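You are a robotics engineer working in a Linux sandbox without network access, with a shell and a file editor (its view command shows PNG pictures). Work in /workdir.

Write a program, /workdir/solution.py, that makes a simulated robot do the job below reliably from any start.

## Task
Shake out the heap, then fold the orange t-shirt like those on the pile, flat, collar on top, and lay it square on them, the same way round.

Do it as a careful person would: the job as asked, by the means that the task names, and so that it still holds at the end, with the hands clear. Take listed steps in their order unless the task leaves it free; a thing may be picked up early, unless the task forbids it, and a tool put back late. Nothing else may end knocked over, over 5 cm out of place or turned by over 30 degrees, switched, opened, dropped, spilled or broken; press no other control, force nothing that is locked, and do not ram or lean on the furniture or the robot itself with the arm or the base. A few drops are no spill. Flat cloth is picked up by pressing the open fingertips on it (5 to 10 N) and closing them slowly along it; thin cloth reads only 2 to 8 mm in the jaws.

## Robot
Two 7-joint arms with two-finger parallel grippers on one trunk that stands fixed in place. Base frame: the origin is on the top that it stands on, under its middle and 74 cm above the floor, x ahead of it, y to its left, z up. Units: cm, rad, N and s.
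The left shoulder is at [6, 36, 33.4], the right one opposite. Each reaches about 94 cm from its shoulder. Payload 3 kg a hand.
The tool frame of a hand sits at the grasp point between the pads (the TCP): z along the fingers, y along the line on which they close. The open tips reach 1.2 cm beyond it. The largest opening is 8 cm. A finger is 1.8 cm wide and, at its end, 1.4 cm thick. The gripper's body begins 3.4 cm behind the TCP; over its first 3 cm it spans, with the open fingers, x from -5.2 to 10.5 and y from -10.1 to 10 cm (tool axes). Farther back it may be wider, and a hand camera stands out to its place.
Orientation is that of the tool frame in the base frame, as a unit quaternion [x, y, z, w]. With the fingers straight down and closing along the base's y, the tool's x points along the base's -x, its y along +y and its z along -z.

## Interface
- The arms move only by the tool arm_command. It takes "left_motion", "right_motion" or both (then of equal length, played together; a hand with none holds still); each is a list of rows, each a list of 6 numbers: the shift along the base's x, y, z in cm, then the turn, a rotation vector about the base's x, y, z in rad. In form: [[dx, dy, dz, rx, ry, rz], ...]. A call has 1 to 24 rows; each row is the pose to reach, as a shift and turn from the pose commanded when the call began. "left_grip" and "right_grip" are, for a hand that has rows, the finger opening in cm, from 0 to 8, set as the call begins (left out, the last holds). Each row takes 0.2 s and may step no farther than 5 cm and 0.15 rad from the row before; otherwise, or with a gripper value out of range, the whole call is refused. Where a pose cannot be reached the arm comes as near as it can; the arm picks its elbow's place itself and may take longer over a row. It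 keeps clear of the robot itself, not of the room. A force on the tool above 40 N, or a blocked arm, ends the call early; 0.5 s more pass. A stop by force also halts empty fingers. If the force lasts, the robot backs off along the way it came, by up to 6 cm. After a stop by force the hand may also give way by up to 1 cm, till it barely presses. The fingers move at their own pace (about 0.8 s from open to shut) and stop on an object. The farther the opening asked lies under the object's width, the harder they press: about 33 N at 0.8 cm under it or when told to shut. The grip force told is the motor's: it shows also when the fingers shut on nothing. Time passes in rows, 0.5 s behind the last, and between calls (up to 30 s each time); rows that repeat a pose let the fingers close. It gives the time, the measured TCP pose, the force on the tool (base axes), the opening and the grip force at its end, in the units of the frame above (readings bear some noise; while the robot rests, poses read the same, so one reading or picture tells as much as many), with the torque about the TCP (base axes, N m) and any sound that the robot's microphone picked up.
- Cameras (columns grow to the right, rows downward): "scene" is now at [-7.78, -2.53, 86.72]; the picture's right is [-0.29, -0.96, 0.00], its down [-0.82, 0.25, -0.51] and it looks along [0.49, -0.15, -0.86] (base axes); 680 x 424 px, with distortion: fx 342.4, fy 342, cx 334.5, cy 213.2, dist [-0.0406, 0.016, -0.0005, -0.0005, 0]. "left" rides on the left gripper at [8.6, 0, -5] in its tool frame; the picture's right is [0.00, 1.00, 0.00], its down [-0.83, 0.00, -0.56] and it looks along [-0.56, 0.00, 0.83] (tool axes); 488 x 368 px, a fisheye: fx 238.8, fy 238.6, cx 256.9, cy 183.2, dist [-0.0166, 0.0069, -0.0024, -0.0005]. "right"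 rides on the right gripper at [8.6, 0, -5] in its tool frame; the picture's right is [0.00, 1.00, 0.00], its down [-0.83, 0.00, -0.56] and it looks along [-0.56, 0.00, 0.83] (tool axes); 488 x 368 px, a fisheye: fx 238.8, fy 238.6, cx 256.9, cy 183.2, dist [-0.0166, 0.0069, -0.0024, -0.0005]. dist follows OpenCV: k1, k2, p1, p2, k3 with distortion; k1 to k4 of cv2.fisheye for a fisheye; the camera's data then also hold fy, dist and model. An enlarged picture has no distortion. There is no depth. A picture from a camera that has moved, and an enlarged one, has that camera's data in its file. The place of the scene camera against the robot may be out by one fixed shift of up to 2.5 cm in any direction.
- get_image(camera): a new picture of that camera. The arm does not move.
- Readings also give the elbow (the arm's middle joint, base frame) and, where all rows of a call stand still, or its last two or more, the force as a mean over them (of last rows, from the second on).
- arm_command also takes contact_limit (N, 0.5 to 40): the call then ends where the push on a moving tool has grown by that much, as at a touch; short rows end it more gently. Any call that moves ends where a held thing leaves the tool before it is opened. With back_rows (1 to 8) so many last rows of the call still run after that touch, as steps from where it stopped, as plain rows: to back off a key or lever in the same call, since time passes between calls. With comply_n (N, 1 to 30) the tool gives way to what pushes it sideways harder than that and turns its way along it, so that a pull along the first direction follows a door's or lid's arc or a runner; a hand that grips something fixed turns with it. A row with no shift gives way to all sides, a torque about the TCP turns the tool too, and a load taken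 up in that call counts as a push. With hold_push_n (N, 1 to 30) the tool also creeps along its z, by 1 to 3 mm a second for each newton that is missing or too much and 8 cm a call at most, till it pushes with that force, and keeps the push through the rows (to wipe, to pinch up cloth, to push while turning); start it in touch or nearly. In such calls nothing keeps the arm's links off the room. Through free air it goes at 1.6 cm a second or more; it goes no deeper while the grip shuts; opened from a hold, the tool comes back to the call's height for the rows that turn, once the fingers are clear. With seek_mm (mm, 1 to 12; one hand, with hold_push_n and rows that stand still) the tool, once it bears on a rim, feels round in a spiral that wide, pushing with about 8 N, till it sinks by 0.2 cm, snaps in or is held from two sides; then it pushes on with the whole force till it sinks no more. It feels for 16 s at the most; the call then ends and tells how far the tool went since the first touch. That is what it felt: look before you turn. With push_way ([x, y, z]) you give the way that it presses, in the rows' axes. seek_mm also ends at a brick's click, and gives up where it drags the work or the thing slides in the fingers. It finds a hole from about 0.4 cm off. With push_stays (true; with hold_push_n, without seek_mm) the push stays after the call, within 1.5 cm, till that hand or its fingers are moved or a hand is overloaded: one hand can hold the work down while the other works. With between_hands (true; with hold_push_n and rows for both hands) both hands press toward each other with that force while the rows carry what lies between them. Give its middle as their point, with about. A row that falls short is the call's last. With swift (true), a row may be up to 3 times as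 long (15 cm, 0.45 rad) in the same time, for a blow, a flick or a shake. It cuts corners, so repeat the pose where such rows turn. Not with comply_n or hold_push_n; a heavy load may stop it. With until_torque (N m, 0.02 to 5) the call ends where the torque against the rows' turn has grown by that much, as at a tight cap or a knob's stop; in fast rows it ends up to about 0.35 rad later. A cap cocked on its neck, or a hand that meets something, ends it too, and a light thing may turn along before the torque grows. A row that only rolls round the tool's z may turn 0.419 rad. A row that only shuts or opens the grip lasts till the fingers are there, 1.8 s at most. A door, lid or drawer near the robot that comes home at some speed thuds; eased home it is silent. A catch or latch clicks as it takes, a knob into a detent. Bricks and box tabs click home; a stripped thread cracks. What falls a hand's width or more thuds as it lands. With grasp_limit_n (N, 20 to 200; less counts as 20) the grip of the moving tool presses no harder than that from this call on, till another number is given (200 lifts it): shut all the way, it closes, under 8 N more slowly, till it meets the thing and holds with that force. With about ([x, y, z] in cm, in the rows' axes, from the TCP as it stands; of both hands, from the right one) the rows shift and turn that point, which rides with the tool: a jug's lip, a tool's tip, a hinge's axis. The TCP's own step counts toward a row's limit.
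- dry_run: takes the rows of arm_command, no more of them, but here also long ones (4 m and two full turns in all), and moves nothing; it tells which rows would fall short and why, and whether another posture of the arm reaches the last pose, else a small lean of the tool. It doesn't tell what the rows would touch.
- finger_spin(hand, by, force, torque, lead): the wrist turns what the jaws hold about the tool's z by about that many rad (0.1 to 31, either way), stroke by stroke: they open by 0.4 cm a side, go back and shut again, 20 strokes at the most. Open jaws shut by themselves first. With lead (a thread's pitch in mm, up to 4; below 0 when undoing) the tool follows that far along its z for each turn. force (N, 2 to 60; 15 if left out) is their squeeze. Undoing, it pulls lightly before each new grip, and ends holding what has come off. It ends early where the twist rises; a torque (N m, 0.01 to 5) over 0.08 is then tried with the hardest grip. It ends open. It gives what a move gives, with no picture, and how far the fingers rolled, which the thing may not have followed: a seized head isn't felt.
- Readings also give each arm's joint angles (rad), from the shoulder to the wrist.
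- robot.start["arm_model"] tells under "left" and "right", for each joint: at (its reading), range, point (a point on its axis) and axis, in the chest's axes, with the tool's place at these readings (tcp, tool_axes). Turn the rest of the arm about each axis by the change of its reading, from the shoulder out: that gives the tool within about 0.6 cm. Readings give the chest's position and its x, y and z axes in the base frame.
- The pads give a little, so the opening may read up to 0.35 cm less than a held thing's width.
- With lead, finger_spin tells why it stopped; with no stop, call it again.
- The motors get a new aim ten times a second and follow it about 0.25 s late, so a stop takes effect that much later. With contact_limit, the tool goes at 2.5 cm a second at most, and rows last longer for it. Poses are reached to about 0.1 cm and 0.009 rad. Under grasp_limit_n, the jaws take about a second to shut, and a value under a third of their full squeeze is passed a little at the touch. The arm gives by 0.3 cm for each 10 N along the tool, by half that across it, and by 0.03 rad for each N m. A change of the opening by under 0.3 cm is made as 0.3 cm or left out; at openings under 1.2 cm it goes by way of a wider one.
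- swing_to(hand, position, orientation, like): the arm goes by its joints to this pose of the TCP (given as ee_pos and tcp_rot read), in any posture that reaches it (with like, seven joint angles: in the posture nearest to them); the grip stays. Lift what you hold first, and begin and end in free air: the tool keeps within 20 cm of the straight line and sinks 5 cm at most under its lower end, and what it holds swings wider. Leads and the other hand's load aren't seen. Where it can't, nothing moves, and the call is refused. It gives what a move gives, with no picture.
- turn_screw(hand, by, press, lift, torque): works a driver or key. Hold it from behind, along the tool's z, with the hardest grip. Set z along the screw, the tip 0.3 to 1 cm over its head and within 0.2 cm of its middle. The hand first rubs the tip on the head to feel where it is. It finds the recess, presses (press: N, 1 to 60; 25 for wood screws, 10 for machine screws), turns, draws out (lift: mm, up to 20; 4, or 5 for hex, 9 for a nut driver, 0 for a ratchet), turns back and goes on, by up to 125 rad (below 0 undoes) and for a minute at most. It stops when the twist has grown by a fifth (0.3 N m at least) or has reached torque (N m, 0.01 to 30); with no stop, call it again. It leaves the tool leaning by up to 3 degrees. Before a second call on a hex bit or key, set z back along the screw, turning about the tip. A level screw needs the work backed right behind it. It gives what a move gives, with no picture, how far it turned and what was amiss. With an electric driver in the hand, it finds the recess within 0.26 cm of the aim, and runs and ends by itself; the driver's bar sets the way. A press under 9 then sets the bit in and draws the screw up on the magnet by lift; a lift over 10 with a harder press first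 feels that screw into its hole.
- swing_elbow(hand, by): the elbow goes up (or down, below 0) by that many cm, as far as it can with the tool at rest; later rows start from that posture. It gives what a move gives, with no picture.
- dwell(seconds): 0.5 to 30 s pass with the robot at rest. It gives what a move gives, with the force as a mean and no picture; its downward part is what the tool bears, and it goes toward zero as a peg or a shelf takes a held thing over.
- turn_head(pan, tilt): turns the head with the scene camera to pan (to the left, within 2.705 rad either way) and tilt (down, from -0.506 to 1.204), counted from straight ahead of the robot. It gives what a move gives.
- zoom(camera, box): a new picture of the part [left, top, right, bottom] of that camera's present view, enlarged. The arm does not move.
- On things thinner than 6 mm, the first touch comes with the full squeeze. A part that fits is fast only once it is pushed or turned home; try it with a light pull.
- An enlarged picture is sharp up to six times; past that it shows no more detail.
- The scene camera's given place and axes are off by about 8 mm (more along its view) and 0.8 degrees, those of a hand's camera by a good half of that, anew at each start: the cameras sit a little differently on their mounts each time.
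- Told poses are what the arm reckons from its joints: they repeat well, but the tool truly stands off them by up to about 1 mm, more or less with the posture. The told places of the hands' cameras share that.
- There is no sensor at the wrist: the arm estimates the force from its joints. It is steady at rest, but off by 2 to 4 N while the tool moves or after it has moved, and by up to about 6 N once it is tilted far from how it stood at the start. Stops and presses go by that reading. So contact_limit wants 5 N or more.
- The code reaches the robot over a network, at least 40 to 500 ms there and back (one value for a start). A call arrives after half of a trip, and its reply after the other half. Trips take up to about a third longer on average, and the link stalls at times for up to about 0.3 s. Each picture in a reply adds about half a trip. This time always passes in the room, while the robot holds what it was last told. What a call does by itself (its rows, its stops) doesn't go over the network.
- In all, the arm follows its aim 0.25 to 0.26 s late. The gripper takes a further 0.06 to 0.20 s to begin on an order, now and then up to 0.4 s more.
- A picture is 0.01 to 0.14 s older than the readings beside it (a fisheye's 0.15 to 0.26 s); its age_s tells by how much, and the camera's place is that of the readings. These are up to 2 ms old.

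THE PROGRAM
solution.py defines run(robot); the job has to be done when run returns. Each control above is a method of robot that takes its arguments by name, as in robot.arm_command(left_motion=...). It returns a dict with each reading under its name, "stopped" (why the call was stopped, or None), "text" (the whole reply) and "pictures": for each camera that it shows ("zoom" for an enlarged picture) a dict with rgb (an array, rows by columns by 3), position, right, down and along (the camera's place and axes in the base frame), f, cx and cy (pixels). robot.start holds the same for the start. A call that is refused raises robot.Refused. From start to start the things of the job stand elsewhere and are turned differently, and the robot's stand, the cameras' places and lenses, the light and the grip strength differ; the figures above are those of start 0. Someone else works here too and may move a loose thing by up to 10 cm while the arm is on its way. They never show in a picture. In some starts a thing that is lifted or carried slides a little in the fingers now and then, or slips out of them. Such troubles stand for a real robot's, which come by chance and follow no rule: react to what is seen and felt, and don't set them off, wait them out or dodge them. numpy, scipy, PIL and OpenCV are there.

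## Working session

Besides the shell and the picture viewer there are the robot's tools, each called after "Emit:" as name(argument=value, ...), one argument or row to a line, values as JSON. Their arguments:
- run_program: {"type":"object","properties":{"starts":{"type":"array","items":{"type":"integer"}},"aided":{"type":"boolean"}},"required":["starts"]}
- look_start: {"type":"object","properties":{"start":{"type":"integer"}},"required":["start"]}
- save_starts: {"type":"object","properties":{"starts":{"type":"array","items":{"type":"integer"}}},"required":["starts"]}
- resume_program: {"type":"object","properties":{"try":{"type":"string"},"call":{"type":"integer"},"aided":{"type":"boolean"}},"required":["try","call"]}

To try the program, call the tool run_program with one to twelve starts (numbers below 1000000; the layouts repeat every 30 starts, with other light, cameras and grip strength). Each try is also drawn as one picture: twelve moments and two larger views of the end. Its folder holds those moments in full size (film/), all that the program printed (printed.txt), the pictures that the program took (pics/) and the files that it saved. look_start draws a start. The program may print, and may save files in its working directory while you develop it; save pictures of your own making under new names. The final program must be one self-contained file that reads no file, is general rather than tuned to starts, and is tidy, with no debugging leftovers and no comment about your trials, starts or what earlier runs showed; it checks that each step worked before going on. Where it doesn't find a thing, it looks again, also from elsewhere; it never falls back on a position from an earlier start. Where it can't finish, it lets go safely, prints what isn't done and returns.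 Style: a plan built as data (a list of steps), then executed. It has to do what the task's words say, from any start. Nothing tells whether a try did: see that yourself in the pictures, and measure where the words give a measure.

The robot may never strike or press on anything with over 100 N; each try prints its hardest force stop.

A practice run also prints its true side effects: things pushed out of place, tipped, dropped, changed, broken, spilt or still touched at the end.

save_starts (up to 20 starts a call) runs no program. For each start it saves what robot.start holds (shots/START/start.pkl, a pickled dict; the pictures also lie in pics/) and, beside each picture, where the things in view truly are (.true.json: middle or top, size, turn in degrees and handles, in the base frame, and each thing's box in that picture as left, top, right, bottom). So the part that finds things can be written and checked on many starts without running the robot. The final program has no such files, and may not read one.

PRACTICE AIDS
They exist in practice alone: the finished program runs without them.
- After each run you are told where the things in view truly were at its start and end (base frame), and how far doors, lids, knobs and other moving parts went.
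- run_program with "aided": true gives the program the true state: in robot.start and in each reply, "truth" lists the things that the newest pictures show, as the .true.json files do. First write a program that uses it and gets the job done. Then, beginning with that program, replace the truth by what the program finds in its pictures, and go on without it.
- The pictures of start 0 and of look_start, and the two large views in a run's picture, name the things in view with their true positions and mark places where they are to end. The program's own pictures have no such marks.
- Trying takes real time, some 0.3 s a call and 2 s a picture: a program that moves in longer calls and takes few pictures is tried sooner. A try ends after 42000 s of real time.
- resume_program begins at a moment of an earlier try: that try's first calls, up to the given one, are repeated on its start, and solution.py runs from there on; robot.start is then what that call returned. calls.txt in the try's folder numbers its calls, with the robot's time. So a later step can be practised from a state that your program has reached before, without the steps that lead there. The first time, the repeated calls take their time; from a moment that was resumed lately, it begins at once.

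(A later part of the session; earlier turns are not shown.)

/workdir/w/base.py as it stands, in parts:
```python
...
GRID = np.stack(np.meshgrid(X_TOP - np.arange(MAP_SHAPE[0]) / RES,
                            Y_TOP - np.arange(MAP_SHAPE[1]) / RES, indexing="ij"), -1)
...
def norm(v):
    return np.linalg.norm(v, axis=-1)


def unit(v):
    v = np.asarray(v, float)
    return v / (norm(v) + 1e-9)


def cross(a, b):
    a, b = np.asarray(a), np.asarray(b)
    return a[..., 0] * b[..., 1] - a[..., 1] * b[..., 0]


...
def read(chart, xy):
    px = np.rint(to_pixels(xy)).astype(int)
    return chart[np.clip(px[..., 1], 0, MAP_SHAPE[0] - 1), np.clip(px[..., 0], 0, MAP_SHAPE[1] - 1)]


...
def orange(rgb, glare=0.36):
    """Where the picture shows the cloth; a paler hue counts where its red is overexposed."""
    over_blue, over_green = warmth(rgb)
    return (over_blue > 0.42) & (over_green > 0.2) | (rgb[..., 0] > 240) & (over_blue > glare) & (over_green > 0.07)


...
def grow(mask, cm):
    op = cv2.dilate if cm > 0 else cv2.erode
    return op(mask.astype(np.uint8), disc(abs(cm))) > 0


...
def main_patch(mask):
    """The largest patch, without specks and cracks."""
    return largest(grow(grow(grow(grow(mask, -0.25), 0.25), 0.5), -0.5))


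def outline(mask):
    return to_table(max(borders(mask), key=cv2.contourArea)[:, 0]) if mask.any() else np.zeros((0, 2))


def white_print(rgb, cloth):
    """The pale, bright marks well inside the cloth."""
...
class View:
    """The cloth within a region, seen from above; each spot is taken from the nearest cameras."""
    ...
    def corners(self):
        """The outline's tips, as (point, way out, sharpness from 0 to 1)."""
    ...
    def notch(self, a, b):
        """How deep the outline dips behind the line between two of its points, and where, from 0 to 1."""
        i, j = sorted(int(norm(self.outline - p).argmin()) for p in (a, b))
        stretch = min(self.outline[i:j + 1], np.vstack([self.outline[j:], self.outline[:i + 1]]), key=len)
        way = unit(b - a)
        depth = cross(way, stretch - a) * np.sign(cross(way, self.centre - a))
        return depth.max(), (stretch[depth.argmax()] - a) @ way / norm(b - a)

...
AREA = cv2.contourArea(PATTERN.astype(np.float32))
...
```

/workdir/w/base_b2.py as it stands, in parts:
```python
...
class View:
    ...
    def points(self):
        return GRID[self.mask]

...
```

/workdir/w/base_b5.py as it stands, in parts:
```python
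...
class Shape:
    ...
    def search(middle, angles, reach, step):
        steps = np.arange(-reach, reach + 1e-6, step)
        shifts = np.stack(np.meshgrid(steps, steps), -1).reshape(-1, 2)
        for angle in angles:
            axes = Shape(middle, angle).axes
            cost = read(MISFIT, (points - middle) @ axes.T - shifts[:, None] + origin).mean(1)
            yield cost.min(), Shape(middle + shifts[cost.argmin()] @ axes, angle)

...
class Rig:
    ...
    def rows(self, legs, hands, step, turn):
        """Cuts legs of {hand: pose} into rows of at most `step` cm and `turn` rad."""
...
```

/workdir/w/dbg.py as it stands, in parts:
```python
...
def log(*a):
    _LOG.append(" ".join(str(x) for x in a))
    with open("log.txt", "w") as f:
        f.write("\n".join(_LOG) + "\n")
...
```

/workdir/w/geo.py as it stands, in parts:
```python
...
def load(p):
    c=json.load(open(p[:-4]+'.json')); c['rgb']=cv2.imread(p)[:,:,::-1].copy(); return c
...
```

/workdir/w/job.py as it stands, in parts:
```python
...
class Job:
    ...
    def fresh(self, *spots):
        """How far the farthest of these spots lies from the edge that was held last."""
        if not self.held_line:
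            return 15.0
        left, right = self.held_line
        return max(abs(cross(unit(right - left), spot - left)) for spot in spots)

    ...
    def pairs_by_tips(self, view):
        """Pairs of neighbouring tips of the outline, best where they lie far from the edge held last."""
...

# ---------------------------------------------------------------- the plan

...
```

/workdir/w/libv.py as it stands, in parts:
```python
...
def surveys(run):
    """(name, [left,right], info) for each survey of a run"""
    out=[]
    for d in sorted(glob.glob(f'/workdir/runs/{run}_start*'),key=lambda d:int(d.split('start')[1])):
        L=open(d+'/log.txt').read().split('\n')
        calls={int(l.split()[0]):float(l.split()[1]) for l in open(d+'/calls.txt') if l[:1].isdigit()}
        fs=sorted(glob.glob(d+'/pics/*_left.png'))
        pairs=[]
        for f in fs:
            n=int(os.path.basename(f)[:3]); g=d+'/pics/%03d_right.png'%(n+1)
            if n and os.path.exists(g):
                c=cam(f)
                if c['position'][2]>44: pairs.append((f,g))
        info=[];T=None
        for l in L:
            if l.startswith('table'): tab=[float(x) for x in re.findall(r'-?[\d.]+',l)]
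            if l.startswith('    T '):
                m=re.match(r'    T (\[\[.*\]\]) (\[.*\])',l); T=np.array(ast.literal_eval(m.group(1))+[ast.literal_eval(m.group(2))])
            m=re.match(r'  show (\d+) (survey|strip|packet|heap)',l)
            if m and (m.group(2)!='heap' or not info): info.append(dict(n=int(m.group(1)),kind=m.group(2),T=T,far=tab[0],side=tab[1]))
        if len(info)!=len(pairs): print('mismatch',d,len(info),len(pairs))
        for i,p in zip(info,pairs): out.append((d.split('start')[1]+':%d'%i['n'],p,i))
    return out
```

```bash
cd /workdir; grep "^folded" runs/019_start34/log.txt | cut -c1-60; cat > w/seq.py <<'E'
import sys,glob,cv2,numpy as np,re
run=sys.argv[1]; rows=[]
for a in sys.argv[2:]:
    s,lo,hi=(a.split(':')+['0','99'])[:3]; cols=[]; cur=None
    for f in sorted(glob.glob(f'/workdir/runs/{run}_start{s}/d*_*.png'),key=lambda f:int(re.search(r'/d(\d+)_',f).group(1))):
        k=f.split('_')[-1][:-4]
        if k=='survey': cur={'s':f}; cols.append(cur)
        elif cur is not None and k in('pair','face') and k not in cur: cur[k]=f
    T=[]
    for c in cols[int(lo):int(hi)][:9]:
        a=cv2.imread(c['s']); 
        if 'pair' in c:
            b=cv2.imread(c['pair']); m=(b==(255,0,255)).all(-1); a[cv2.dilate(m.astype(np.uint8),np.ones((9,9)))>0]=(255,255,255)
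        a=cv2.resize(a[60:480,320:860],(220,171),interpolation=cv2.INTER_AREA)
        f=cv2.resize(cv2.imread(c['face']),(220,150),interpolation=cv2.INTER_AREA) if 'face' in c else np.zeros((150,220,3),np.uint8)
        t=np.vstack([a,f]); cv2.putText(t,s+':'+c['s'].split('/d')[-1].split('_')[0],(3,14),0,0.5,(0,0,0),2); T.append(t)
    rows.append(np.hstack(T+[T[0]*0]*(9-len(T))))
cv2.imwrite('/tmp/a.png',np.vstack(rows))
E
python3 w/seq.py 019 35:0:9 35:9:18 56:1:10 33:2:11 55:0:9
```

```text
folded? face_down False print 19.2 cover 0.99 off [-1.4 -1. 
folded? face_down True print 2.7 cover 1.00 off [-0.9  0.   
folded? face_down True print 0.0 cover 0.71 off [6.2 6.6 6.7
folded? face_down False print 29.7 cover 0.99 off [ 0.9  1.1
folded? face_down False print 12.1 cover 0.99 off [ 0.3  0.5
folded? face_down False print 28.6 cover 1.00 off [-1.  -0.6
folded? face_down True print 0.0 cover 0.99 off [ 0.3  0.5  
```

View /tmp/a.png

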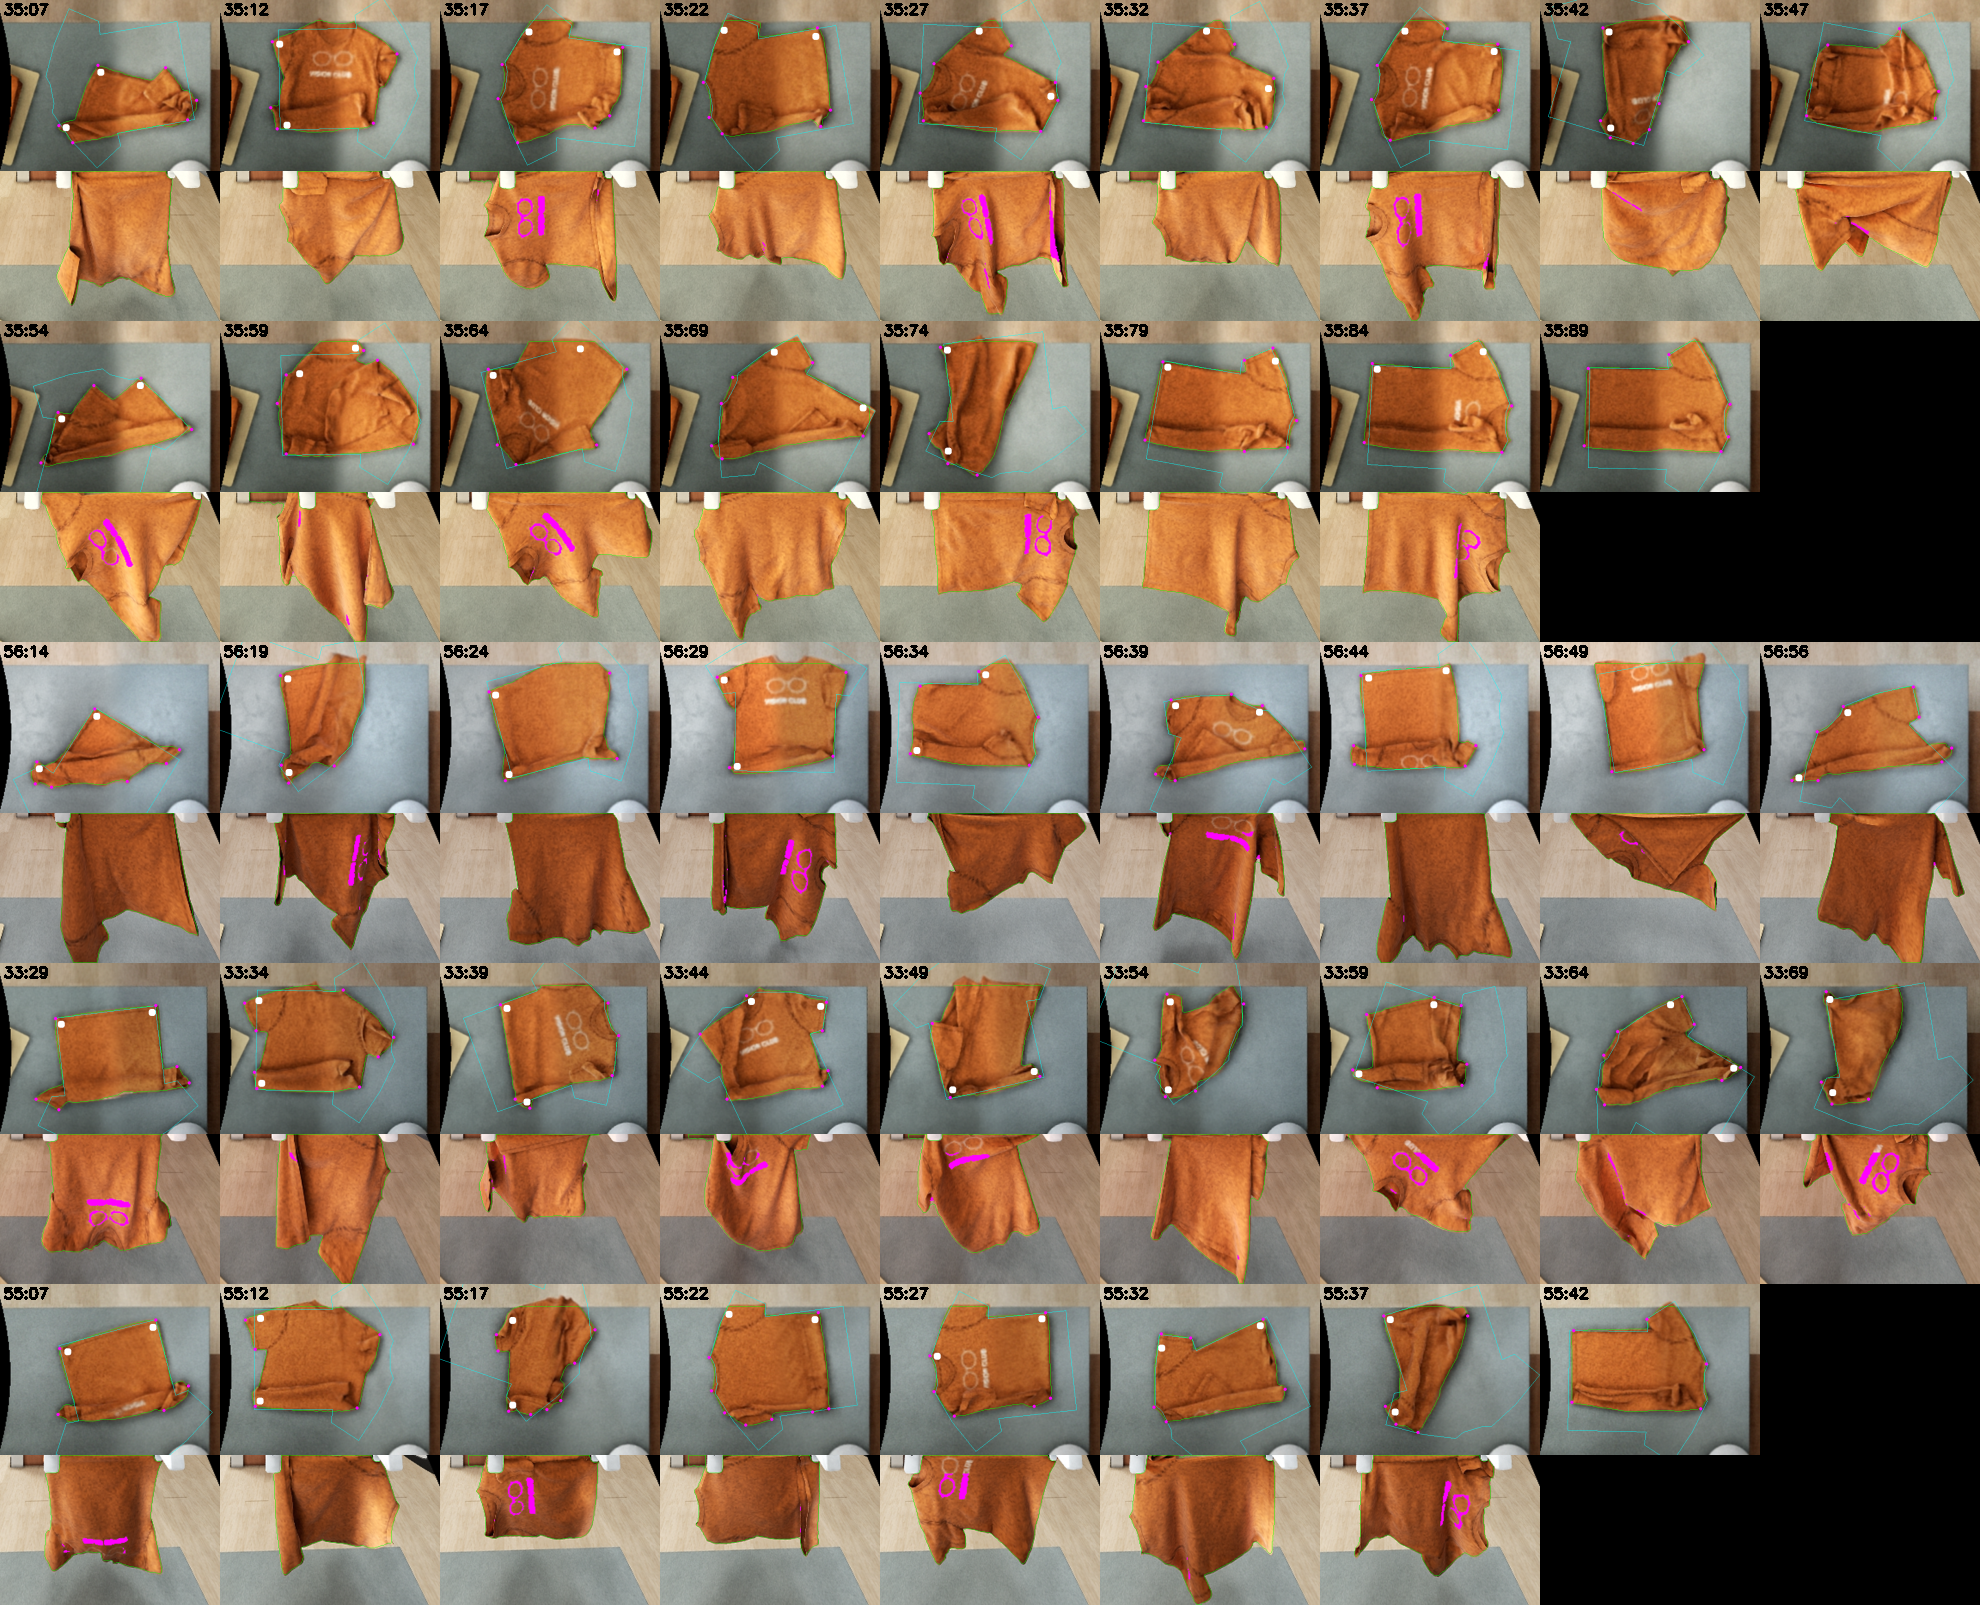

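```bash
cd /workdir/w; cat > t35.py <<'E'
from libv import *
import pickle
exec(open('dbg.py').read()+open('base.py').read()); src=open('job.py').read(); exec(src[:src.index('# ---------------------------------------------------------------- the plan')])
show=lambda *a:None; log=lambda *a:None
S=[]
for d in sorted(glob.glob('/workdir/runs/01[678]_start*')):
    L=open(d+'/log.txt').read().split('\n'); pics=sorted(glob.glob(d+'/pics/*.png')); T=None; lay=None; far=55.5; pos=None; held=None
    for i,l in enumerate(L):
        if l.startswith('table'): far,side=map(float,l.split()[1:3])
        if l.startswith('    T '):
            m=re.match(r'    T (\[\[.*\]\]) (\[.*\])',l); T=np.array(ast.literal_eval(m.group(1))+[ast.literal_eval(m.group(2))])
        if l.startswith('LAY'): lay=l
        if l.startswith('TROUBLE'): held=None; lay='drop'
        m=re.match(r'  t=\S+ l \(([^)]*)\) w([\d.]+) .* r \(([^)]*)\) w([\d.]+)',l)
        if m and "'left_grip': 4.0, 'right_grip': 4.0" in l and float(m.group(1).split()[2])<6: held=[np.array(m.group(k).split(),float)[:2] for k in (1,3)]
        m=re.match(r'  show (\d+) survey',l)
        if m:
            im=cv2.imread(d+'/d%02d_survey.png'%int(m.group(1))); g=(im==(0,255,0)).all(-1)
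            ov=g|(im==(255,0,255)).all(-1)|(im==(255,255,0)).all(-1)|((im[...,0]>200)&(im[...,2]<60))
            im=cv2.inpaint(im,cv2.dilate(ov.astype(np.uint8),np.ones((2,2))),2,cv2.INPAINT_TELEA)
            rgb=cv2.resize(im,None,fx=.5,fy=.5,interpolation=cv2.INTER_AREA)[:,:,::-1]
            v=View.__new__(View); v.rgb=rgb; v.known=(GRID[...,0]<far+.3)&(GRID[...,0]>10)&(GRID[...,1]>side+.3)&(GRID[...,1]<17)
            v.mask=main_patch(orange(rgb)&v.known); v.points=GRID[v.mask]; v.area=len(v.points)/16; v.outline=outline(v.mask); v.free=read(grow(v.known,-.75),v.outline); v.centre=v.points.mean(0); v.marks=GRID[white_print(rgb,v.mask)]
            S.append((d[14:]+':'+m.group(1),v,T,held,lay,far,side,L[i-1]))
pickle.dump([(n,v.__dict__,*r) for n,v,*r in S],open('/tmp/surv.pkl','wb')); print(len(S))
E
python3 t35.py; cat > t36.py <<'E'
import pickle,collections
exec(open('dbg.py').read()+open('base.py').read()); src=open('job.py').read(); exec(src[:src.index('# ---------------------------------------------------------------- the plan')])
show=lambda *a:None; log=lambda *a:None
R=[]
for n,vd,T,held,lay,far,side,rl in pickle.load(open('/tmp/surv.pkl','rb')):
    v=View.__new__(View); v.__dict__=vd
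    if lay and lay.startswith('LAY True') and (' right ' in lay[:16] or v.area>0.72*AREA and float(rl.split()[5])>85): continue
    j=Job.__new__(Job); j.held_line=held; j.far=far; j.side=side
    def lab(p):
        d=norm(T[:,:2]-p); near=[k for k in range(4) if d[k]<(5 if k<2 else 7)]
        return near[0] if len(near)==1 else None
    seen=set()
    for h in j.pairs_by_tips(v):
        a,b=h.grips['left'],h.grips['right']; la,lb=lab(a.tip),lab(b.tip)
        k={(1,2):'L',(0,3):'L',(2,1):'R',(3,0):'R',(0,1):'HH',(1,0):'HH',(2,3):'SS',(3,2):'SS'}.get((la,lb),'X' if None in (la,lb) else 'D')
        tips={tuple(t[0]):t for t in v.corners()}; ta,tb=tips[tuple(a.tip)],tips[tuple(b.tip)]
        span=norm(a.tip-b.tip); beside=cross(unit(b.tip-a.tip),v.points[::16]-a.tip); cut=min((beside>1).mean(),(beside<-1).mean())
        depth,place=v.notch(a.tip,b.tip)
        R.append((n,k,h.merit,ta[2],tb[2],cut,j.fresh(a.tip),j.fresh(b.tip),span,depth,place,v.area/AREA,max(a.tip[0],b.tip[0])-far))
pickle.dump(R,open('/tmp/pairs.pkl','wb'))
G=collections.defaultdict(list)
for r in R: G[r[0]].append(r)
print(len(G),collections.Counter(r[1] for r in R)); print('best',collections.Counter(max(g,key=lambda r:r[2])[1] for g in G.values()),'avail',sum(any(r[1] in 'LR' for r in g) for g in G.values()))
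for k in ('L','R','HH','SS','D','X'):
    A=np.array([r[2:] for r in R if r[1]==k])
    if len(A): print(k,*['%s'%np.percentile(A[:,c],[15,50,85]).round(1) for c in (1,2,3,6,7,8)])
E
python3 t36.py
```

```text
180
153 Counter({'X': 1026, 'L': 88, 'D': 77, 'R': 34, 'SS': 32, 'HH': 21})
best Counter({'X': 85, 'L': 47, 'R': 8, 'HH': 6, 'D': 5, 'SS': 2}) avail 80
L [0.5 0.7 0.9] [0.4 0.7 0.7] [0.  0.  0.1] [23.3 29.9 33.4] [2.  5.5 6.8] [0.5 0.7 0.9]
R [0.3 0.6 0.9] [0.4 0.6 0.8] [0. 0. 0.] [23.1 26.4 31.3] [1.5 4.1 6.2] [0.1 0.3 0.5]
HH [0.6 0.8 1. ] [0.6 0.7 0.8] [0. 0. 0.] [22.4 25.4 29.7] [0.  0.9 3.1] [0.1 0.5 1. ]
SS [0.5 0.6 0.7] [0.3 0.6 0.8] [0.1 0.2 0.3] [33.4 40.3 42.1] [ 0.  -0.   1.8] [0.  0.4 1. ]
D [0.4 0.7 0.8] [0.4 0.7 0.7] [0.1 0.2 0.3] [31.7 39.3 42.7] [0.  1.7 4.2] [0.  0.6 0.9]
X [0.4 0.6 0.8] [0.3 0.5 0.7] [0.  0.1 0.3] [23.5 31.7 40.6] [0.  0.  3.6] [0.  0.9 1. ]
```

```bash
cd /workdir/w; wc -l dbg.py base.py job.py tail.py; cat dbg.py; cat tail.py; cat base.py
```

```text
   38 dbg.py
  502 base.py
  869 job.py
   12 tail.py
 1421 total
import time, traceback
TRUTH = {}
TRUTH_ALL = {}
LIMIT = 12500
_LOG = []
_T = [time.time(), time.time()]
def wall(): return time.time() - _T[0]
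def log(*a):
    _LOG.append(" ".join(str(x) for x in a))
    with open("log.txt", "w") as f:
        f.write("\n".join(_LOG) + "\n")
def log_call(s, args):
    log("  t=%.1f" % s["t"], *["%s (%.1f %.1f %.1f) w%.2f F(%.0f %.0f %.0f) e%.0f q(%.1f %.1f %.1f %.1f %.1f %.1f %.1f)" % (h[0], *s[h + "_ee_pos"], s[h + "_width"], *s[h + "_ft_force"], s[h + "_elbow"][0], *s[h + "_joint angles"]) for h in HANDS],
        "%.0fs" % (time.time() - _T[1]), {k: v for k, v in args.items() if "motion" not in k} or "", s["stopped"] or "")
    _T[1] = time.time()
def note_truth(r):
    for t in r.get("truth") or []:
        if t["name"] != "orange t-shirt": TRUTH_ALL[t["name"]] = t
        else:
            if t["own_corners"] != TRUTH.get("own_corners"):
                log("    T", t["own_corners"], t["neck"], t["lies_open"], t["top_z"])
            TRUTH.update(t)
_N = [0]
def show(name, rgb, mask=None, pts=(), lines=()):
    im = cv2.resize(np.ascontiguousarray(rgb[:, :, ::-1]), None, fx=2, fy=2, interpolation=cv2.INTER_CUBIC)
    P = lambda p: np.int32(np.rint(to_pixels(np.array(p)[..., :2]) * 2 + 0.5))
    if mask is not None:
        cv2.drawContours(im, [c * 2 for c in borders(mask)], -1, (0, 255, 0), 1)
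    for l in lines:
        cv2.polylines(im, [P(l)], True, (255, 255, 0), 1)
    for p in pts:
        cv2.circle(im, tuple(int(v) for v in P(p)), 4, (255, 0, 255), -1)
    if TRUTH and im.shape[0] == 576:
        for n, p in zip("HHSSN", TRUTH["own_corners"] + [TRUTH["neck"]]):
            if p[2] < 9: cv2.putText(im, n, tuple(int(v) for v in P(p) + (-4, 4)), 0, 0.45, (255, 0, 0), 2)
    _N[0] += 1
    log("  show", _N[0], name)
    cv2.imwrite("d%02d_%s.png" % (_N[0], name), im)


_plain_run = run
def run(robot):
    try:
        _plain_run(robot)
    except KeyboardInterrupt:
        log("END time")
    except Exception:
        log(traceback.format_exc())
        print(traceback.format_exc()[-300:])
    print("wall %.0f" % wall())
import copy
import itertools
import time
from collections import namedtuple

import cv2
import numpy as np
from scipy.spatial.transform import Rotation as Rot

HANDS = ("left", "right")
OTHER = {"left": "right", "right": "left"}
SHOULDER = {"left": np.array([6.0, 36.0, 33.4]), "right": np.array([6.0, -36.0, 33.4])}
INWARD = {"left": -90.0, "right": 90.0}
UPPER, FORE = 32.7, 39.3
DOWN = Rot.from_quat([0, 1, 0, 0])
RES = 4.0
X_TOP, Y_TOP, MAP_SHAPE = 70.0, 62.0, (288, 480)
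GRID = np.stack(np.meshgrid(X_TOP - np.arange(MAP_SHAPE[0]) / RES,
                            Y_TOP - np.arange(MAP_SHAPE[1]) / RES, indexing="ij"), -1)


class Trouble(Exception):
    """A step went otherwise than planned."""


# ---------------------------------------------------------------- geometry

def norm(v):
    return np.linalg.norm(v, axis=-1)


def unit(v):
    v = np.asarray(v, float)
    return v / (norm(v) + 1e-9)


def cross(a, b):
    a, b = np.asarray(a), np.asarray(b)
    return a[..., 0] * b[..., 1] - a[..., 1] * b[..., 0]


def heading(v):
    return float(np.degrees(np.arctan2(v[1], v[0])))


def direction(deg):
    return np.array([np.cos(np.radians(deg)), np.sin(np.radians(deg))])


def wrap(deg, period=360.0):
    return (deg + period / 2) % period - period / 2


def pose(xy, z, yaw, lean=(0.0, 0.0)):
    """TCP place, the way the hand's camera looks, and the way the fingers lean (degrees)."""
    return np.array([xy[0], xy[1], z, yaw, lean[0], lean[1]], float)


def attitude(p):
    lean = Rot.from_rotvec(np.radians([p[5], -p[4], 0.0]))
    return lean * Rot.from_euler("z", p[3], degrees=True) * DOWN


def posture(hand, p, margin=0.0):
    """The joint angles that reach a pose with the elbow straight up, or None, and the elbow's x.
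    The margin (cm) keeps the elbow from being quite folded or stretched."""
    out = p[:2] - SHOULDER[hand][:2]
    tilt = np.radians(np.dot(p[4:], unit(out)))
    s, c = np.sin(tilt), np.cos(tilt)
    wrist = np.array([norm(out) - 20.7 * s - 8.8 * c, p[2] + 20.7 * c - 8.8 * s - SHOULDER[hand][2]])
    span = norm(wrist)
    if wrist[0] < 12 or not 21.8 + margin <= span <= 69.5 - margin / 2:
        return None, 0.0
    rise = np.arctan2(wrist[1], wrist[0]) + np.arccos((UPPER ** 2 + span ** 2 - FORE ** 2) / (2 * UPPER * span))
    shoulder = 1.316 - rise
    elbow = 3.608 - np.arccos((UPPER ** 2 + FORE ** 2 - span ** 2) / (2 * UPPER * FORE))
    base, roll = np.radians([heading(out), heading(out) - p[3]]) * np.sign(INWARD[hand])
    joints = [base, shoulder, 0.0, elbow, 0.0, np.pi - tilt - shoulder - elbow, roll]
    return [float(q) for q in joints], SHOULDER[hand][0] + UPPER * np.cos(rise) * unit(out)[0]


def comfortable(hand, xy, z, lean=(0.0, 0.0)):
    """Whether the arm reaches this with ease, its elbow up and clear of the wall behind it."""
    joints, elbow_x = posture(hand, pose(xy, z, 0.0, lean), 2.5)
    return joints is not None and elbow_x >= -12.5


def reaching(hand, xy, z, yaw, lean=(0.0, 0.0)):
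    """The pose, with the least further lean that makes it comfortable."""
    out = np.asarray(xy, float) - SHOULDER[hand][:2]
    way = unit(out) * (1 if norm(out) > 45 else -1)
    for more in range(0, 50, 2):
        leant = np.asarray(lean, float) + more * way
        if comfortable(hand, xy, z, leant) or np.dot(leant, way) > 40:
            break
    return pose(xy, z, yaw, leant)


# ---------------------------------------------------------------- pictures

def project(cam, pts):
    d = np.asarray(pts, float) - cam["position"]
    x, y, z = d @ cam["right"], d @ cam["down"], d @ cam["along"]
    k = cam.get("dist")
    if cam.get("model") == "fisheye":
        r = np.hypot(x, y) + 1e-9
        t = np.minimum(np.arctan2(r, z), 1.5)
        g = t * (1 + k[0] * t ** 2 + k[1] * t ** 4 + k[2] * t ** 6 + k[3] * t ** 8) / r
        a, b = g * x, g * y
    else:
        a, b = x / np.maximum(z, 1e-3), y / np.maximum(z, 1e-3)
        if k is not None:
            r2 = np.minimum(a * a + b * b, 4.0)
            g = 1 + k[0] * r2 + k[1] * r2 ** 2 + k[4] * r2 ** 3
            a, b = (a * g + 2 * k[2] * a * b + k[3] * (r2 + 2 * a * a),
                    b * g + k[2] * (r2 + 2 * b * b) + 2 * k[3] * a * b)
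    return np.stack([cam["cx"] + cam["f"] * a, cam["cy"] + cam.get("fy", cam["f"]) * b], -1)


def sample(cam, pts):
    """The colours at a grid of points, and which of them the camera sees past the fingers."""
    uv = project(cam, pts).astype(np.float32)
    rgb = cv2.remap(cam["rgb"], uv[..., 0], uv[..., 1], cv2.INTER_LINEAR)
    h, w = cam["rgb"].shape[:2]
    seen = (uv[..., 0] > 1) & (uv[..., 0] < w - 2) & (uv[..., 1] > 1) & (uv[..., 1] < h - 2)
    if cam.get("model") == "fisheye":
        seen &= (uv[..., 1] < 0.67 * h) & (norm(uv - (cam["cx"], cam["cy"])) < 0.97 * cam["f"])
    return rgb, seen


def top_view(cam, z=0.4):
    return sample(cam, np.dstack([GRID, np.full(MAP_SHAPE, z)]))


def to_pixels(xy):
    xy = np.asarray(xy, float)
    return np.stack([(Y_TOP - xy[..., 1]) * RES, (X_TOP - xy[..., 0]) * RES], -1)


def to_table(px):
    px = np.asarray(px, float)
    return np.stack([X_TOP - px[..., 1] / RES, Y_TOP - px[..., 0] / RES], -1)


def read(chart, xy):
    px = np.rint(to_pixels(xy)).astype(int)
    return chart[np.clip(px[..., 1], 0, MAP_SHAPE[0] - 1), np.clip(px[..., 0], 0, MAP_SHAPE[1] - 1)]


def paint(polygon):
    return cv2.fillPoly(np.zeros(MAP_SHAPE, np.uint8), [np.rint(to_pixels(polygon)).astype(np.int32)], 1) > 0


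def warmth(rgb):
    f = cv2.GaussianBlur(rgb.astype(np.float32), (0, 0), 0.7) + 4
    return (f[..., 0] - f[..., 2]) / f[..., 0], (f[..., 0] - f[..., 1]) / f[..., 0]


def orange(rgb, glare=0.36):
    """Where the picture shows the cloth; a paler hue counts where its red is overexposed."""
    over_blue, over_green = warmth(rgb)
    return (over_blue > 0.42) & (over_green > 0.2) | (rgb[..., 0] > 240) & (over_blue > glare) & (over_green > 0.07)


def disc(cm):
    n = 2 * int(round(cm * RES)) + 1
    return cv2.getStructuringElement(cv2.MORPH_ELLIPSE, (n, n))


def grow(mask, cm):
    op = cv2.dilate if cm > 0 else cv2.erode
    return op(mask.astype(np.uint8), disc(abs(cm))) > 0


def borders(mask):
    return cv2.findContours(mask.astype(np.uint8), cv2.RETR_EXTERNAL, cv2.CHAIN_APPROX_NONE)[0]


def largest(mask):
    """The largest patch, with its holes filled."""
    out = np.zeros(mask.shape, np.uint8)
    if mask.any():
        cv2.drawContours(out, [max(borders(mask), key=cv2.contourArea)], -1, 1, -1)
    return out > 0


def main_patch(mask):
    """The largest patch, without specks and cracks."""
    return largest(grow(grow(grow(grow(mask, -0.25), 0.25), 0.5), -0.5))


def outline(mask):
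    return to_table(max(borders(mask), key=cv2.contourArea)[:, 0]) if mask.any() else np.zeros((0, 2))


def white_print(rgb, cloth):
    """The pale, bright marks well inside the cloth."""
    inner = grow(cloth, -1.0)
    if not inner.any():
        return inner
    over_blue = warmth(rgb)[0]
    level = np.median(rgb[..., 0][inner])
    return inner & (over_blue < 0.68 * np.median(over_blue[inner])) & (rgb[..., 0] > 0.8 * level)


def table_edges(cam):
    """x of the table's far edge and y of its right edge."""
    rgb, seen = top_view(cam, 0.0)
    warm = np.where(seen & ~grow(orange(rgb) & (GRID[..., 1] > -38), 1), warmth(rgb)[0], np.nan)
    xs, ys = GRID[:, 0, 0], GRID[0, :, 1]

    def step(rows, at, lo, hi):
        profile = np.array([np.median(v[np.isfinite(v)]) if np.isfinite(v).any() else np.nan for v in rows])
        jump = np.nan_to_num(np.abs(profile[4:] - profile[:-4])) * ((at[2:-2] > lo) & (at[2:-2] < hi))
        near = np.abs(np.arange(len(jump)) - jump.argmax()) <= 3
        return float(np.average(at[2:-2][near], weights=jump[near] + 1e-9))

    far = step(warm[:, (ys > -38) & (ys < 5)], xs, 46, 66)
    side = step(warm[(xs > 22) & (xs < far - 2)].T, ys, -54, -36)
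    return far, side


class View:
    """The cloth within a region, seen from above; each spot is taken from the nearest cameras."""

    def __init__(self, cams, region, z=0.4):
        total, weights = np.zeros(MAP_SHAPE + (3,)), np.zeros(MAP_SHAPE)
        for cam in cams:
            rgb, seen = top_view(cam, z)
            weight = seen * np.exp(-norm(GRID - np.asarray(cam["position"])[:2]) / 2.5)
            total += rgb * weight[..., None]
            weights += weight
        self.rgb = (total / np.maximum(weights, 1e-30)[..., None]).astype(np.uint8)
        self.known = region & (weights > 0)
        self.mask = main_patch(orange(self.rgb) & self.known)
        self.points = GRID[self.mask]
        self.area = len(self.points) / RES ** 2
        self.outline = outline(self.mask)
        self.free = read(grow(self.known, -0.75), self.outline)
        self.centre = self.points.mean(0) if self.area else np.zeros(2)
        self.marks = GRID[white_print(self.rgb, self.mask)]

    def around(self, point, radius=3.5):
        """How much of a disc about the point is cloth, and the way out of that cloth."""
        inside = self.points[norm(self.points - point) < radius]
        return len(inside) / (np.pi * (radius * RES) ** 2), unit(point - inside.mean(0))

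    def differs(self, other, point, radius=7.0):
        """The share of the cloth about the point that only one of the two views shows."""
        both = self.known & other.known & (norm(GRID - point) < radius)
        return ((self.mask ^ other.mask) & both).sum() / max(((self.mask | other.mask) & both).sum(), 1)

    def corners(self):
        """The outline's tips, as (point, way out, sharpness from 0 to 1)."""
        kernel = disc(3.5).astype(np.float32)
        maybe = self.mask | (~self.known & grow(self.mask, 2.0))
        share = read(cv2.filter2D(maybe.astype(np.float32), -1, kernel / kernel.sum()), self.outline)
        found = []
        for i in np.argsort(share):
            point = self.outline[i]
            if share[i] < 0.45 and all(norm(point - other[0]) > 5 for other in found):
                found.append((point, self.around(point)[1], float(np.clip((0.5 - share[i]) / 0.25, 0, 1))))
        return found

    def notch(self, a, b):
        """How deep the outline dips behind the line between two of its points, and where, from 0 to 1."""
        i, j = sorted(int(norm(self.outline - p).argmin()) for p in (a, b))
        stretch = min(self.outline[i:j + 1], np.vstack([self.outline[j:], self.outline[:i + 1]]), key=len)
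        way = unit(b - a)
        depth = cross(way, stretch - a) * np.sign(cross(way, self.centre - a))
        return depth.max(), (stretch[depth.argmax()] - a) @ way / norm(b - a)

    def extreme(self, point, out, slack, radius=4.0):
        """The outline's outermost point near the given one; slack is the cost of going sideways."""
        d = self.outline - point
        score = np.where(norm(d) < radius, d @ out - slack * np.abs(cross(d, out)), -np.inf)
        return self.outline[score.argmax()] if np.isfinite(score).any() else None


# ---------------------------------------------------------------- the shirt's outline

# u runs across the shirt from its middle, v from the hem to the collar.
HALF = np.array([(15.3, 0), (15.4, 24), (19.4, 23.6), (24.8, 32), (15, 38.3), (5.7, 42.6), (3, 41.6)])
PATTERN = np.vstack([HALF, HALF[::-1] * (-1, 1)])
HEM, SLEEVE, SHOULDER_SEAM = HALF[0], HALF[3], HALF[4]
AREA = cv2.contourArea(PATTERN.astype(np.float32))
LENGTH = HALF[:, 1].max()
PIVOT = np.array([0.0, 21.0])


def misfit_chart():
    """The cost of an outline point by its place on the pattern: low on the border, high outside."""
    inside = paint(PATTERN - PIVOT + GRID.mean((0, 1))).astype(np.uint8)
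    d = (cv2.distanceTransform(1 - inside, cv2.DIST_L2, 5) - cv2.distanceTransform(inside, cv2.DIST_L2, 5)) / RES
    return np.minimum(np.abs(d) / 2.0, 1) + np.clip((d - 2.0) / 2.5, 0, 2)


MISFIT = misfit_chart()


class Shape:
    """The flat shirt at a place on the table; angle is the way from its hem to its collar."""

    def __init__(self, middle, angle):
        self.middle, self.angle = np.asarray(middle, float), angle
        self.axes = np.array([direction(angle - 90), direction(angle)])

    def place(self, uv):
        return self.middle + (np.asarray(uv, float) - PIVOT) @ self.axes

    def own(self, xy):
        return (np.asarray(xy, float) - self.middle) @ self.axes.T + PIVOT

    def covered(self, view, polygon):
        part = paint(self.place(polygon)) & view.known
        return (part & view.mask).sum() / max(part.sum(), 1)

    def spilt(self, view):
        return (view.mask & ~grow(paint(self.place(PATTERN)), 1.5)).sum() / RES ** 2

    def matched(self, view):
        """The length of the outline that runs along the pattern's border."""
        cost = read(MISFIT, self.own(view.outline[view.free]) - PIVOT + GRID.mean((0, 1)))
        return (cost < 0.65).sum() * 1.1 / RES


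def fit_shape(view, guess=None):
    points, origin = view.outline[view.free][::4], GRID.mean((0, 1))

    def search(middle, angles, reach, step):
        steps = np.arange(-reach, reach + 1e-6, step)
        shifts = np.stack(np.meshgrid(steps, steps), -1).reshape(-1, 2)
        for angle in angles:
            axes = Shape(middle, angle).axes
            cost = read(MISFIT, (points - middle) @ axes.T - shifts[:, None] + origin).mean(1)
            yield cost.min(), Shape(middle + shifts[cost.argmin()] @ axes, angle)

    if guess is None:
        rough = search(view.centre, range(0, 360, 5), 12, 1.2)
    else:
        rough = search(guess.middle, guess.angle + np.arange(-16, 17, 4), 7, 1.0)
    rough = sorted(rough, key=lambda found: found[0])[:5]
    fine = [found for _, s in rough for found in search(s.middle, s.angle + np.arange(-3, 4), 1.2, 0.3)]
    return min(fine, key=lambda found: found[0])[1]


# ---------------------------------------------------------------- the arms

class Rig:
    """Moves the hands through poses, in as few calls as the rows allow."""

    def __init__(self, robot):
        self.robot = robot
        self.state = robot.start
        self.at = {h: pose(self.tcp(h), 0, INWARD[h] / 2) for h in HANDS}
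        for h in HANDS:
            self.settle(h)

    def tcp(self, hand):
        return np.array(self.state[hand + "_ee_pos"], float)

    def width(self, hand):
        return self.state[hand + "_width"]

    def settle(self, hand):
        """Takes the measured pose as the one that the hand is at."""
        turn = Rot.from_quat(self.state[hand + "_tcp_rot"])
        fingers = turn.apply([0, 0, 1])
        lean = unit(fingers[:2]) * np.degrees(np.arccos(np.clip(-fingers[2], -1, 1)))
        upright = attitude(pose((0, 0), 0, 0, lean)) * DOWN.inv()
        yaw = heading((upright.inv() * turn).apply([-1, 0, 0]))
        last = self.at[hand][3]
        self.at[hand] = pose(self.tcp(hand), self.tcp(hand)[2], last + wrap(yaw - last), lean)

    def picture(self, camera):
        time.sleep(0.25)
        reply = self.robot.get_image(camera=camera)
        note_truth(reply)
        return reply["pictures"][camera]

    def closeup(self, scene, pts):
        """An enlarged picture, by the scene camera, of the space about these points."""
        uv = project(scene, pts).reshape(-1, 2)
        size = np.array(scene["rgb"].shape[1::-1])
        box = np.r_[np.clip(uv.min(0), 0, size - 40), np.clip(uv.max(0), 40, size)]
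        reply = self.robot.zoom(camera="scene", box=[int(v) for v in box])
        note_truth(reply)
        return reply["pictures"]["zoom"]

    def command(self, **args):
        try:
            self.state = self.robot.arm_command(**args)
        except self.robot.Refused as refusal:
            return str(refusal)
        log_call(self.state, args)
        return self.state["stopped"]

    def rows(self, legs, hands, step, turn):
        """Cuts legs of {hand: pose} into rows of at most `step` cm and `turn` rad."""
        now, rows = {h: self.at[h] for h in hands}, []
        for leg in legs:
            goal = {h: leg.get(h, now[h]) for h in hands}
            n = max(max(norm(goal[h][:3] - now[h][:3]) / step,
                        np.radians(norm(goal[h][3:] - now[h][3:])) / turn) for h in hands)
            n = max(1, int(np.ceil(n - 1e-6)))
            rows += [{h: now[h] + (goal[h] - now[h]) * (i + 1) / n for h in hands} for i in range(n)]
            now = goal
        return rows

    def motion(self, hand, rows):
        back = Rot.from_quat(self.state[hand + "_tcp_rot"]).inv()
        return np.array([np.r_[r[hand][:3] - self.tcp(hand), (attitude(r[hand]) * back).as_rotvec()] for r in rows])

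    def feasible(self, *legs, step=4.8):
        """Whether the arms, by the robot's own reckoning, can run through these legs."""
        hands = [h for h in HANDS if any(h in leg for leg in legs)]
        while len(rows := self.rows(legs, hands, step, step / 25)) > 24:
            step *= 1.15
        text = self.robot.dry_run(**{h + "_motion": self.motion(h, rows).tolist() for h in hands})["text"]
        log("  DRY", len(rows), text[:330].replace("\n", " | "))
        return "fall short" not in text

    def first_feasible(self, ways, otherwise, step=4.8):
        return next((legs for legs in ways if self.feasible(*legs, step=step)), otherwise)

    def move(self, *legs, step=4.8, rest=0, grip=None, **options):
        """Runs through legs of {hand: pose}; gives the reason if it is stopped or falls short."""
        hands = [h for h in HANDS if any(h in leg for leg in legs) or h in (grip or {})]
        scale = 3 if options.get("swift") else 1
        rows = self.rows(legs, hands, step, 0.13 * scale)
        rows += rows[-1:] * rest
        args = {h + "_grip": float(w) for h, w in (grip or {}).items()}
        detours = 0
        while rows:
            motion = {h: self.motion(h, rows[:24]) for h in hands}
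            wide = np.any([norm(m[:, 3:]) > 2.2 for m in motion.values()], axis=0)
            n = max(wide.argmax(), 1) if wide.any() else len(wide)
            args.update({h + "_motion": self.legal(m[:n], scale).tolist() for h, m in motion.items()})
            stopped, args = self.command(**args, **options), {}
            off = [max(norm(self.tcp(h) - row[h][:3]) for h in hands) for row in rows[:n]]
            if not stopped and off[-1] < 1.5:
                self.at.update({h: rows[n - 1][h].copy() for h in hands})
                rows = rows[n:]
                continue
            for h in hands:
                self.settle(h)
            log("  OFF", {h: np.round(rows[n - 1][h]).tolist() for h in hands}, [l for l in self.state["text"].split("\n") if "short" in l or "near as" in l]) if not options.get("contact_limit") else None
            rows, detours = rows[int(np.argmin(off)) + 1:], detours + 1
            if stopped or not rows or detours > 2:
                return stopped or "a hand fell short of its pose"
            rows = self.rows(rows[min(2, len(rows) - 1):], hands, step + 0.01, 0.131 * scale)
        return None

    @staticmethod
    def legal(motion, scale):
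        last = np.zeros(6)
        for row in motion:
            for part, limit in ((slice(0, 3), 4.98 * scale), (slice(3, 6), 0.149 * scale)):
                d = row[part] - last[part]
                row[part] = last[part] + d * min(1.0, limit / (norm(d) + 1e-9))
            last = row
        return motion

    def still(self, hands, rows=1, grip=None, **options):
        args = {h + "_motion": [[0.0] * 6] * rows for h in hands}
        if grip is not None:
            args.update({h + "_grip": float(grip) for h in hands})
        stopped = self.command(**args, **options)
        for h in hands:
            self.at[h][:3] = self.tcp(h)
        return stopped

    def swing(self, hand, goal):
        """Goes by the joints to a pose, arriving with the elbow straight up; tells whether it got there."""
        try:
            self.state = self.robot.swing_to(hand=hand, position=goal[:3].tolist(), like=posture(hand, goal)[0],
                                             orientation=attitude(goal).as_quat().tolist())
            log_call(self.state, {"SWING": hand})
        except self.robot.Refused:
            log("  SWING refused", hand)
            return False
        self.at[hand] = goal.copy()
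        if norm(self.tcp(hand) - goal[:3]) > 1:
            self.settle(hand)
            return False
        return True

    def askew(self, hand):
        """How far the arm has turned its elbow aside, in rad."""
        return abs(self.state[hand + "_joint angles"][2])

    def straighten(self, hands, allowed=0.25):
        for hand in hands:
            if self.askew(hand) > allowed and posture(hand, self.at[hand])[0]:
                self.swing(hand, self.at[hand])

    def shifted(self, hand, by):
        p = self.at[hand].copy()
        p[:3] += by
        return p
```

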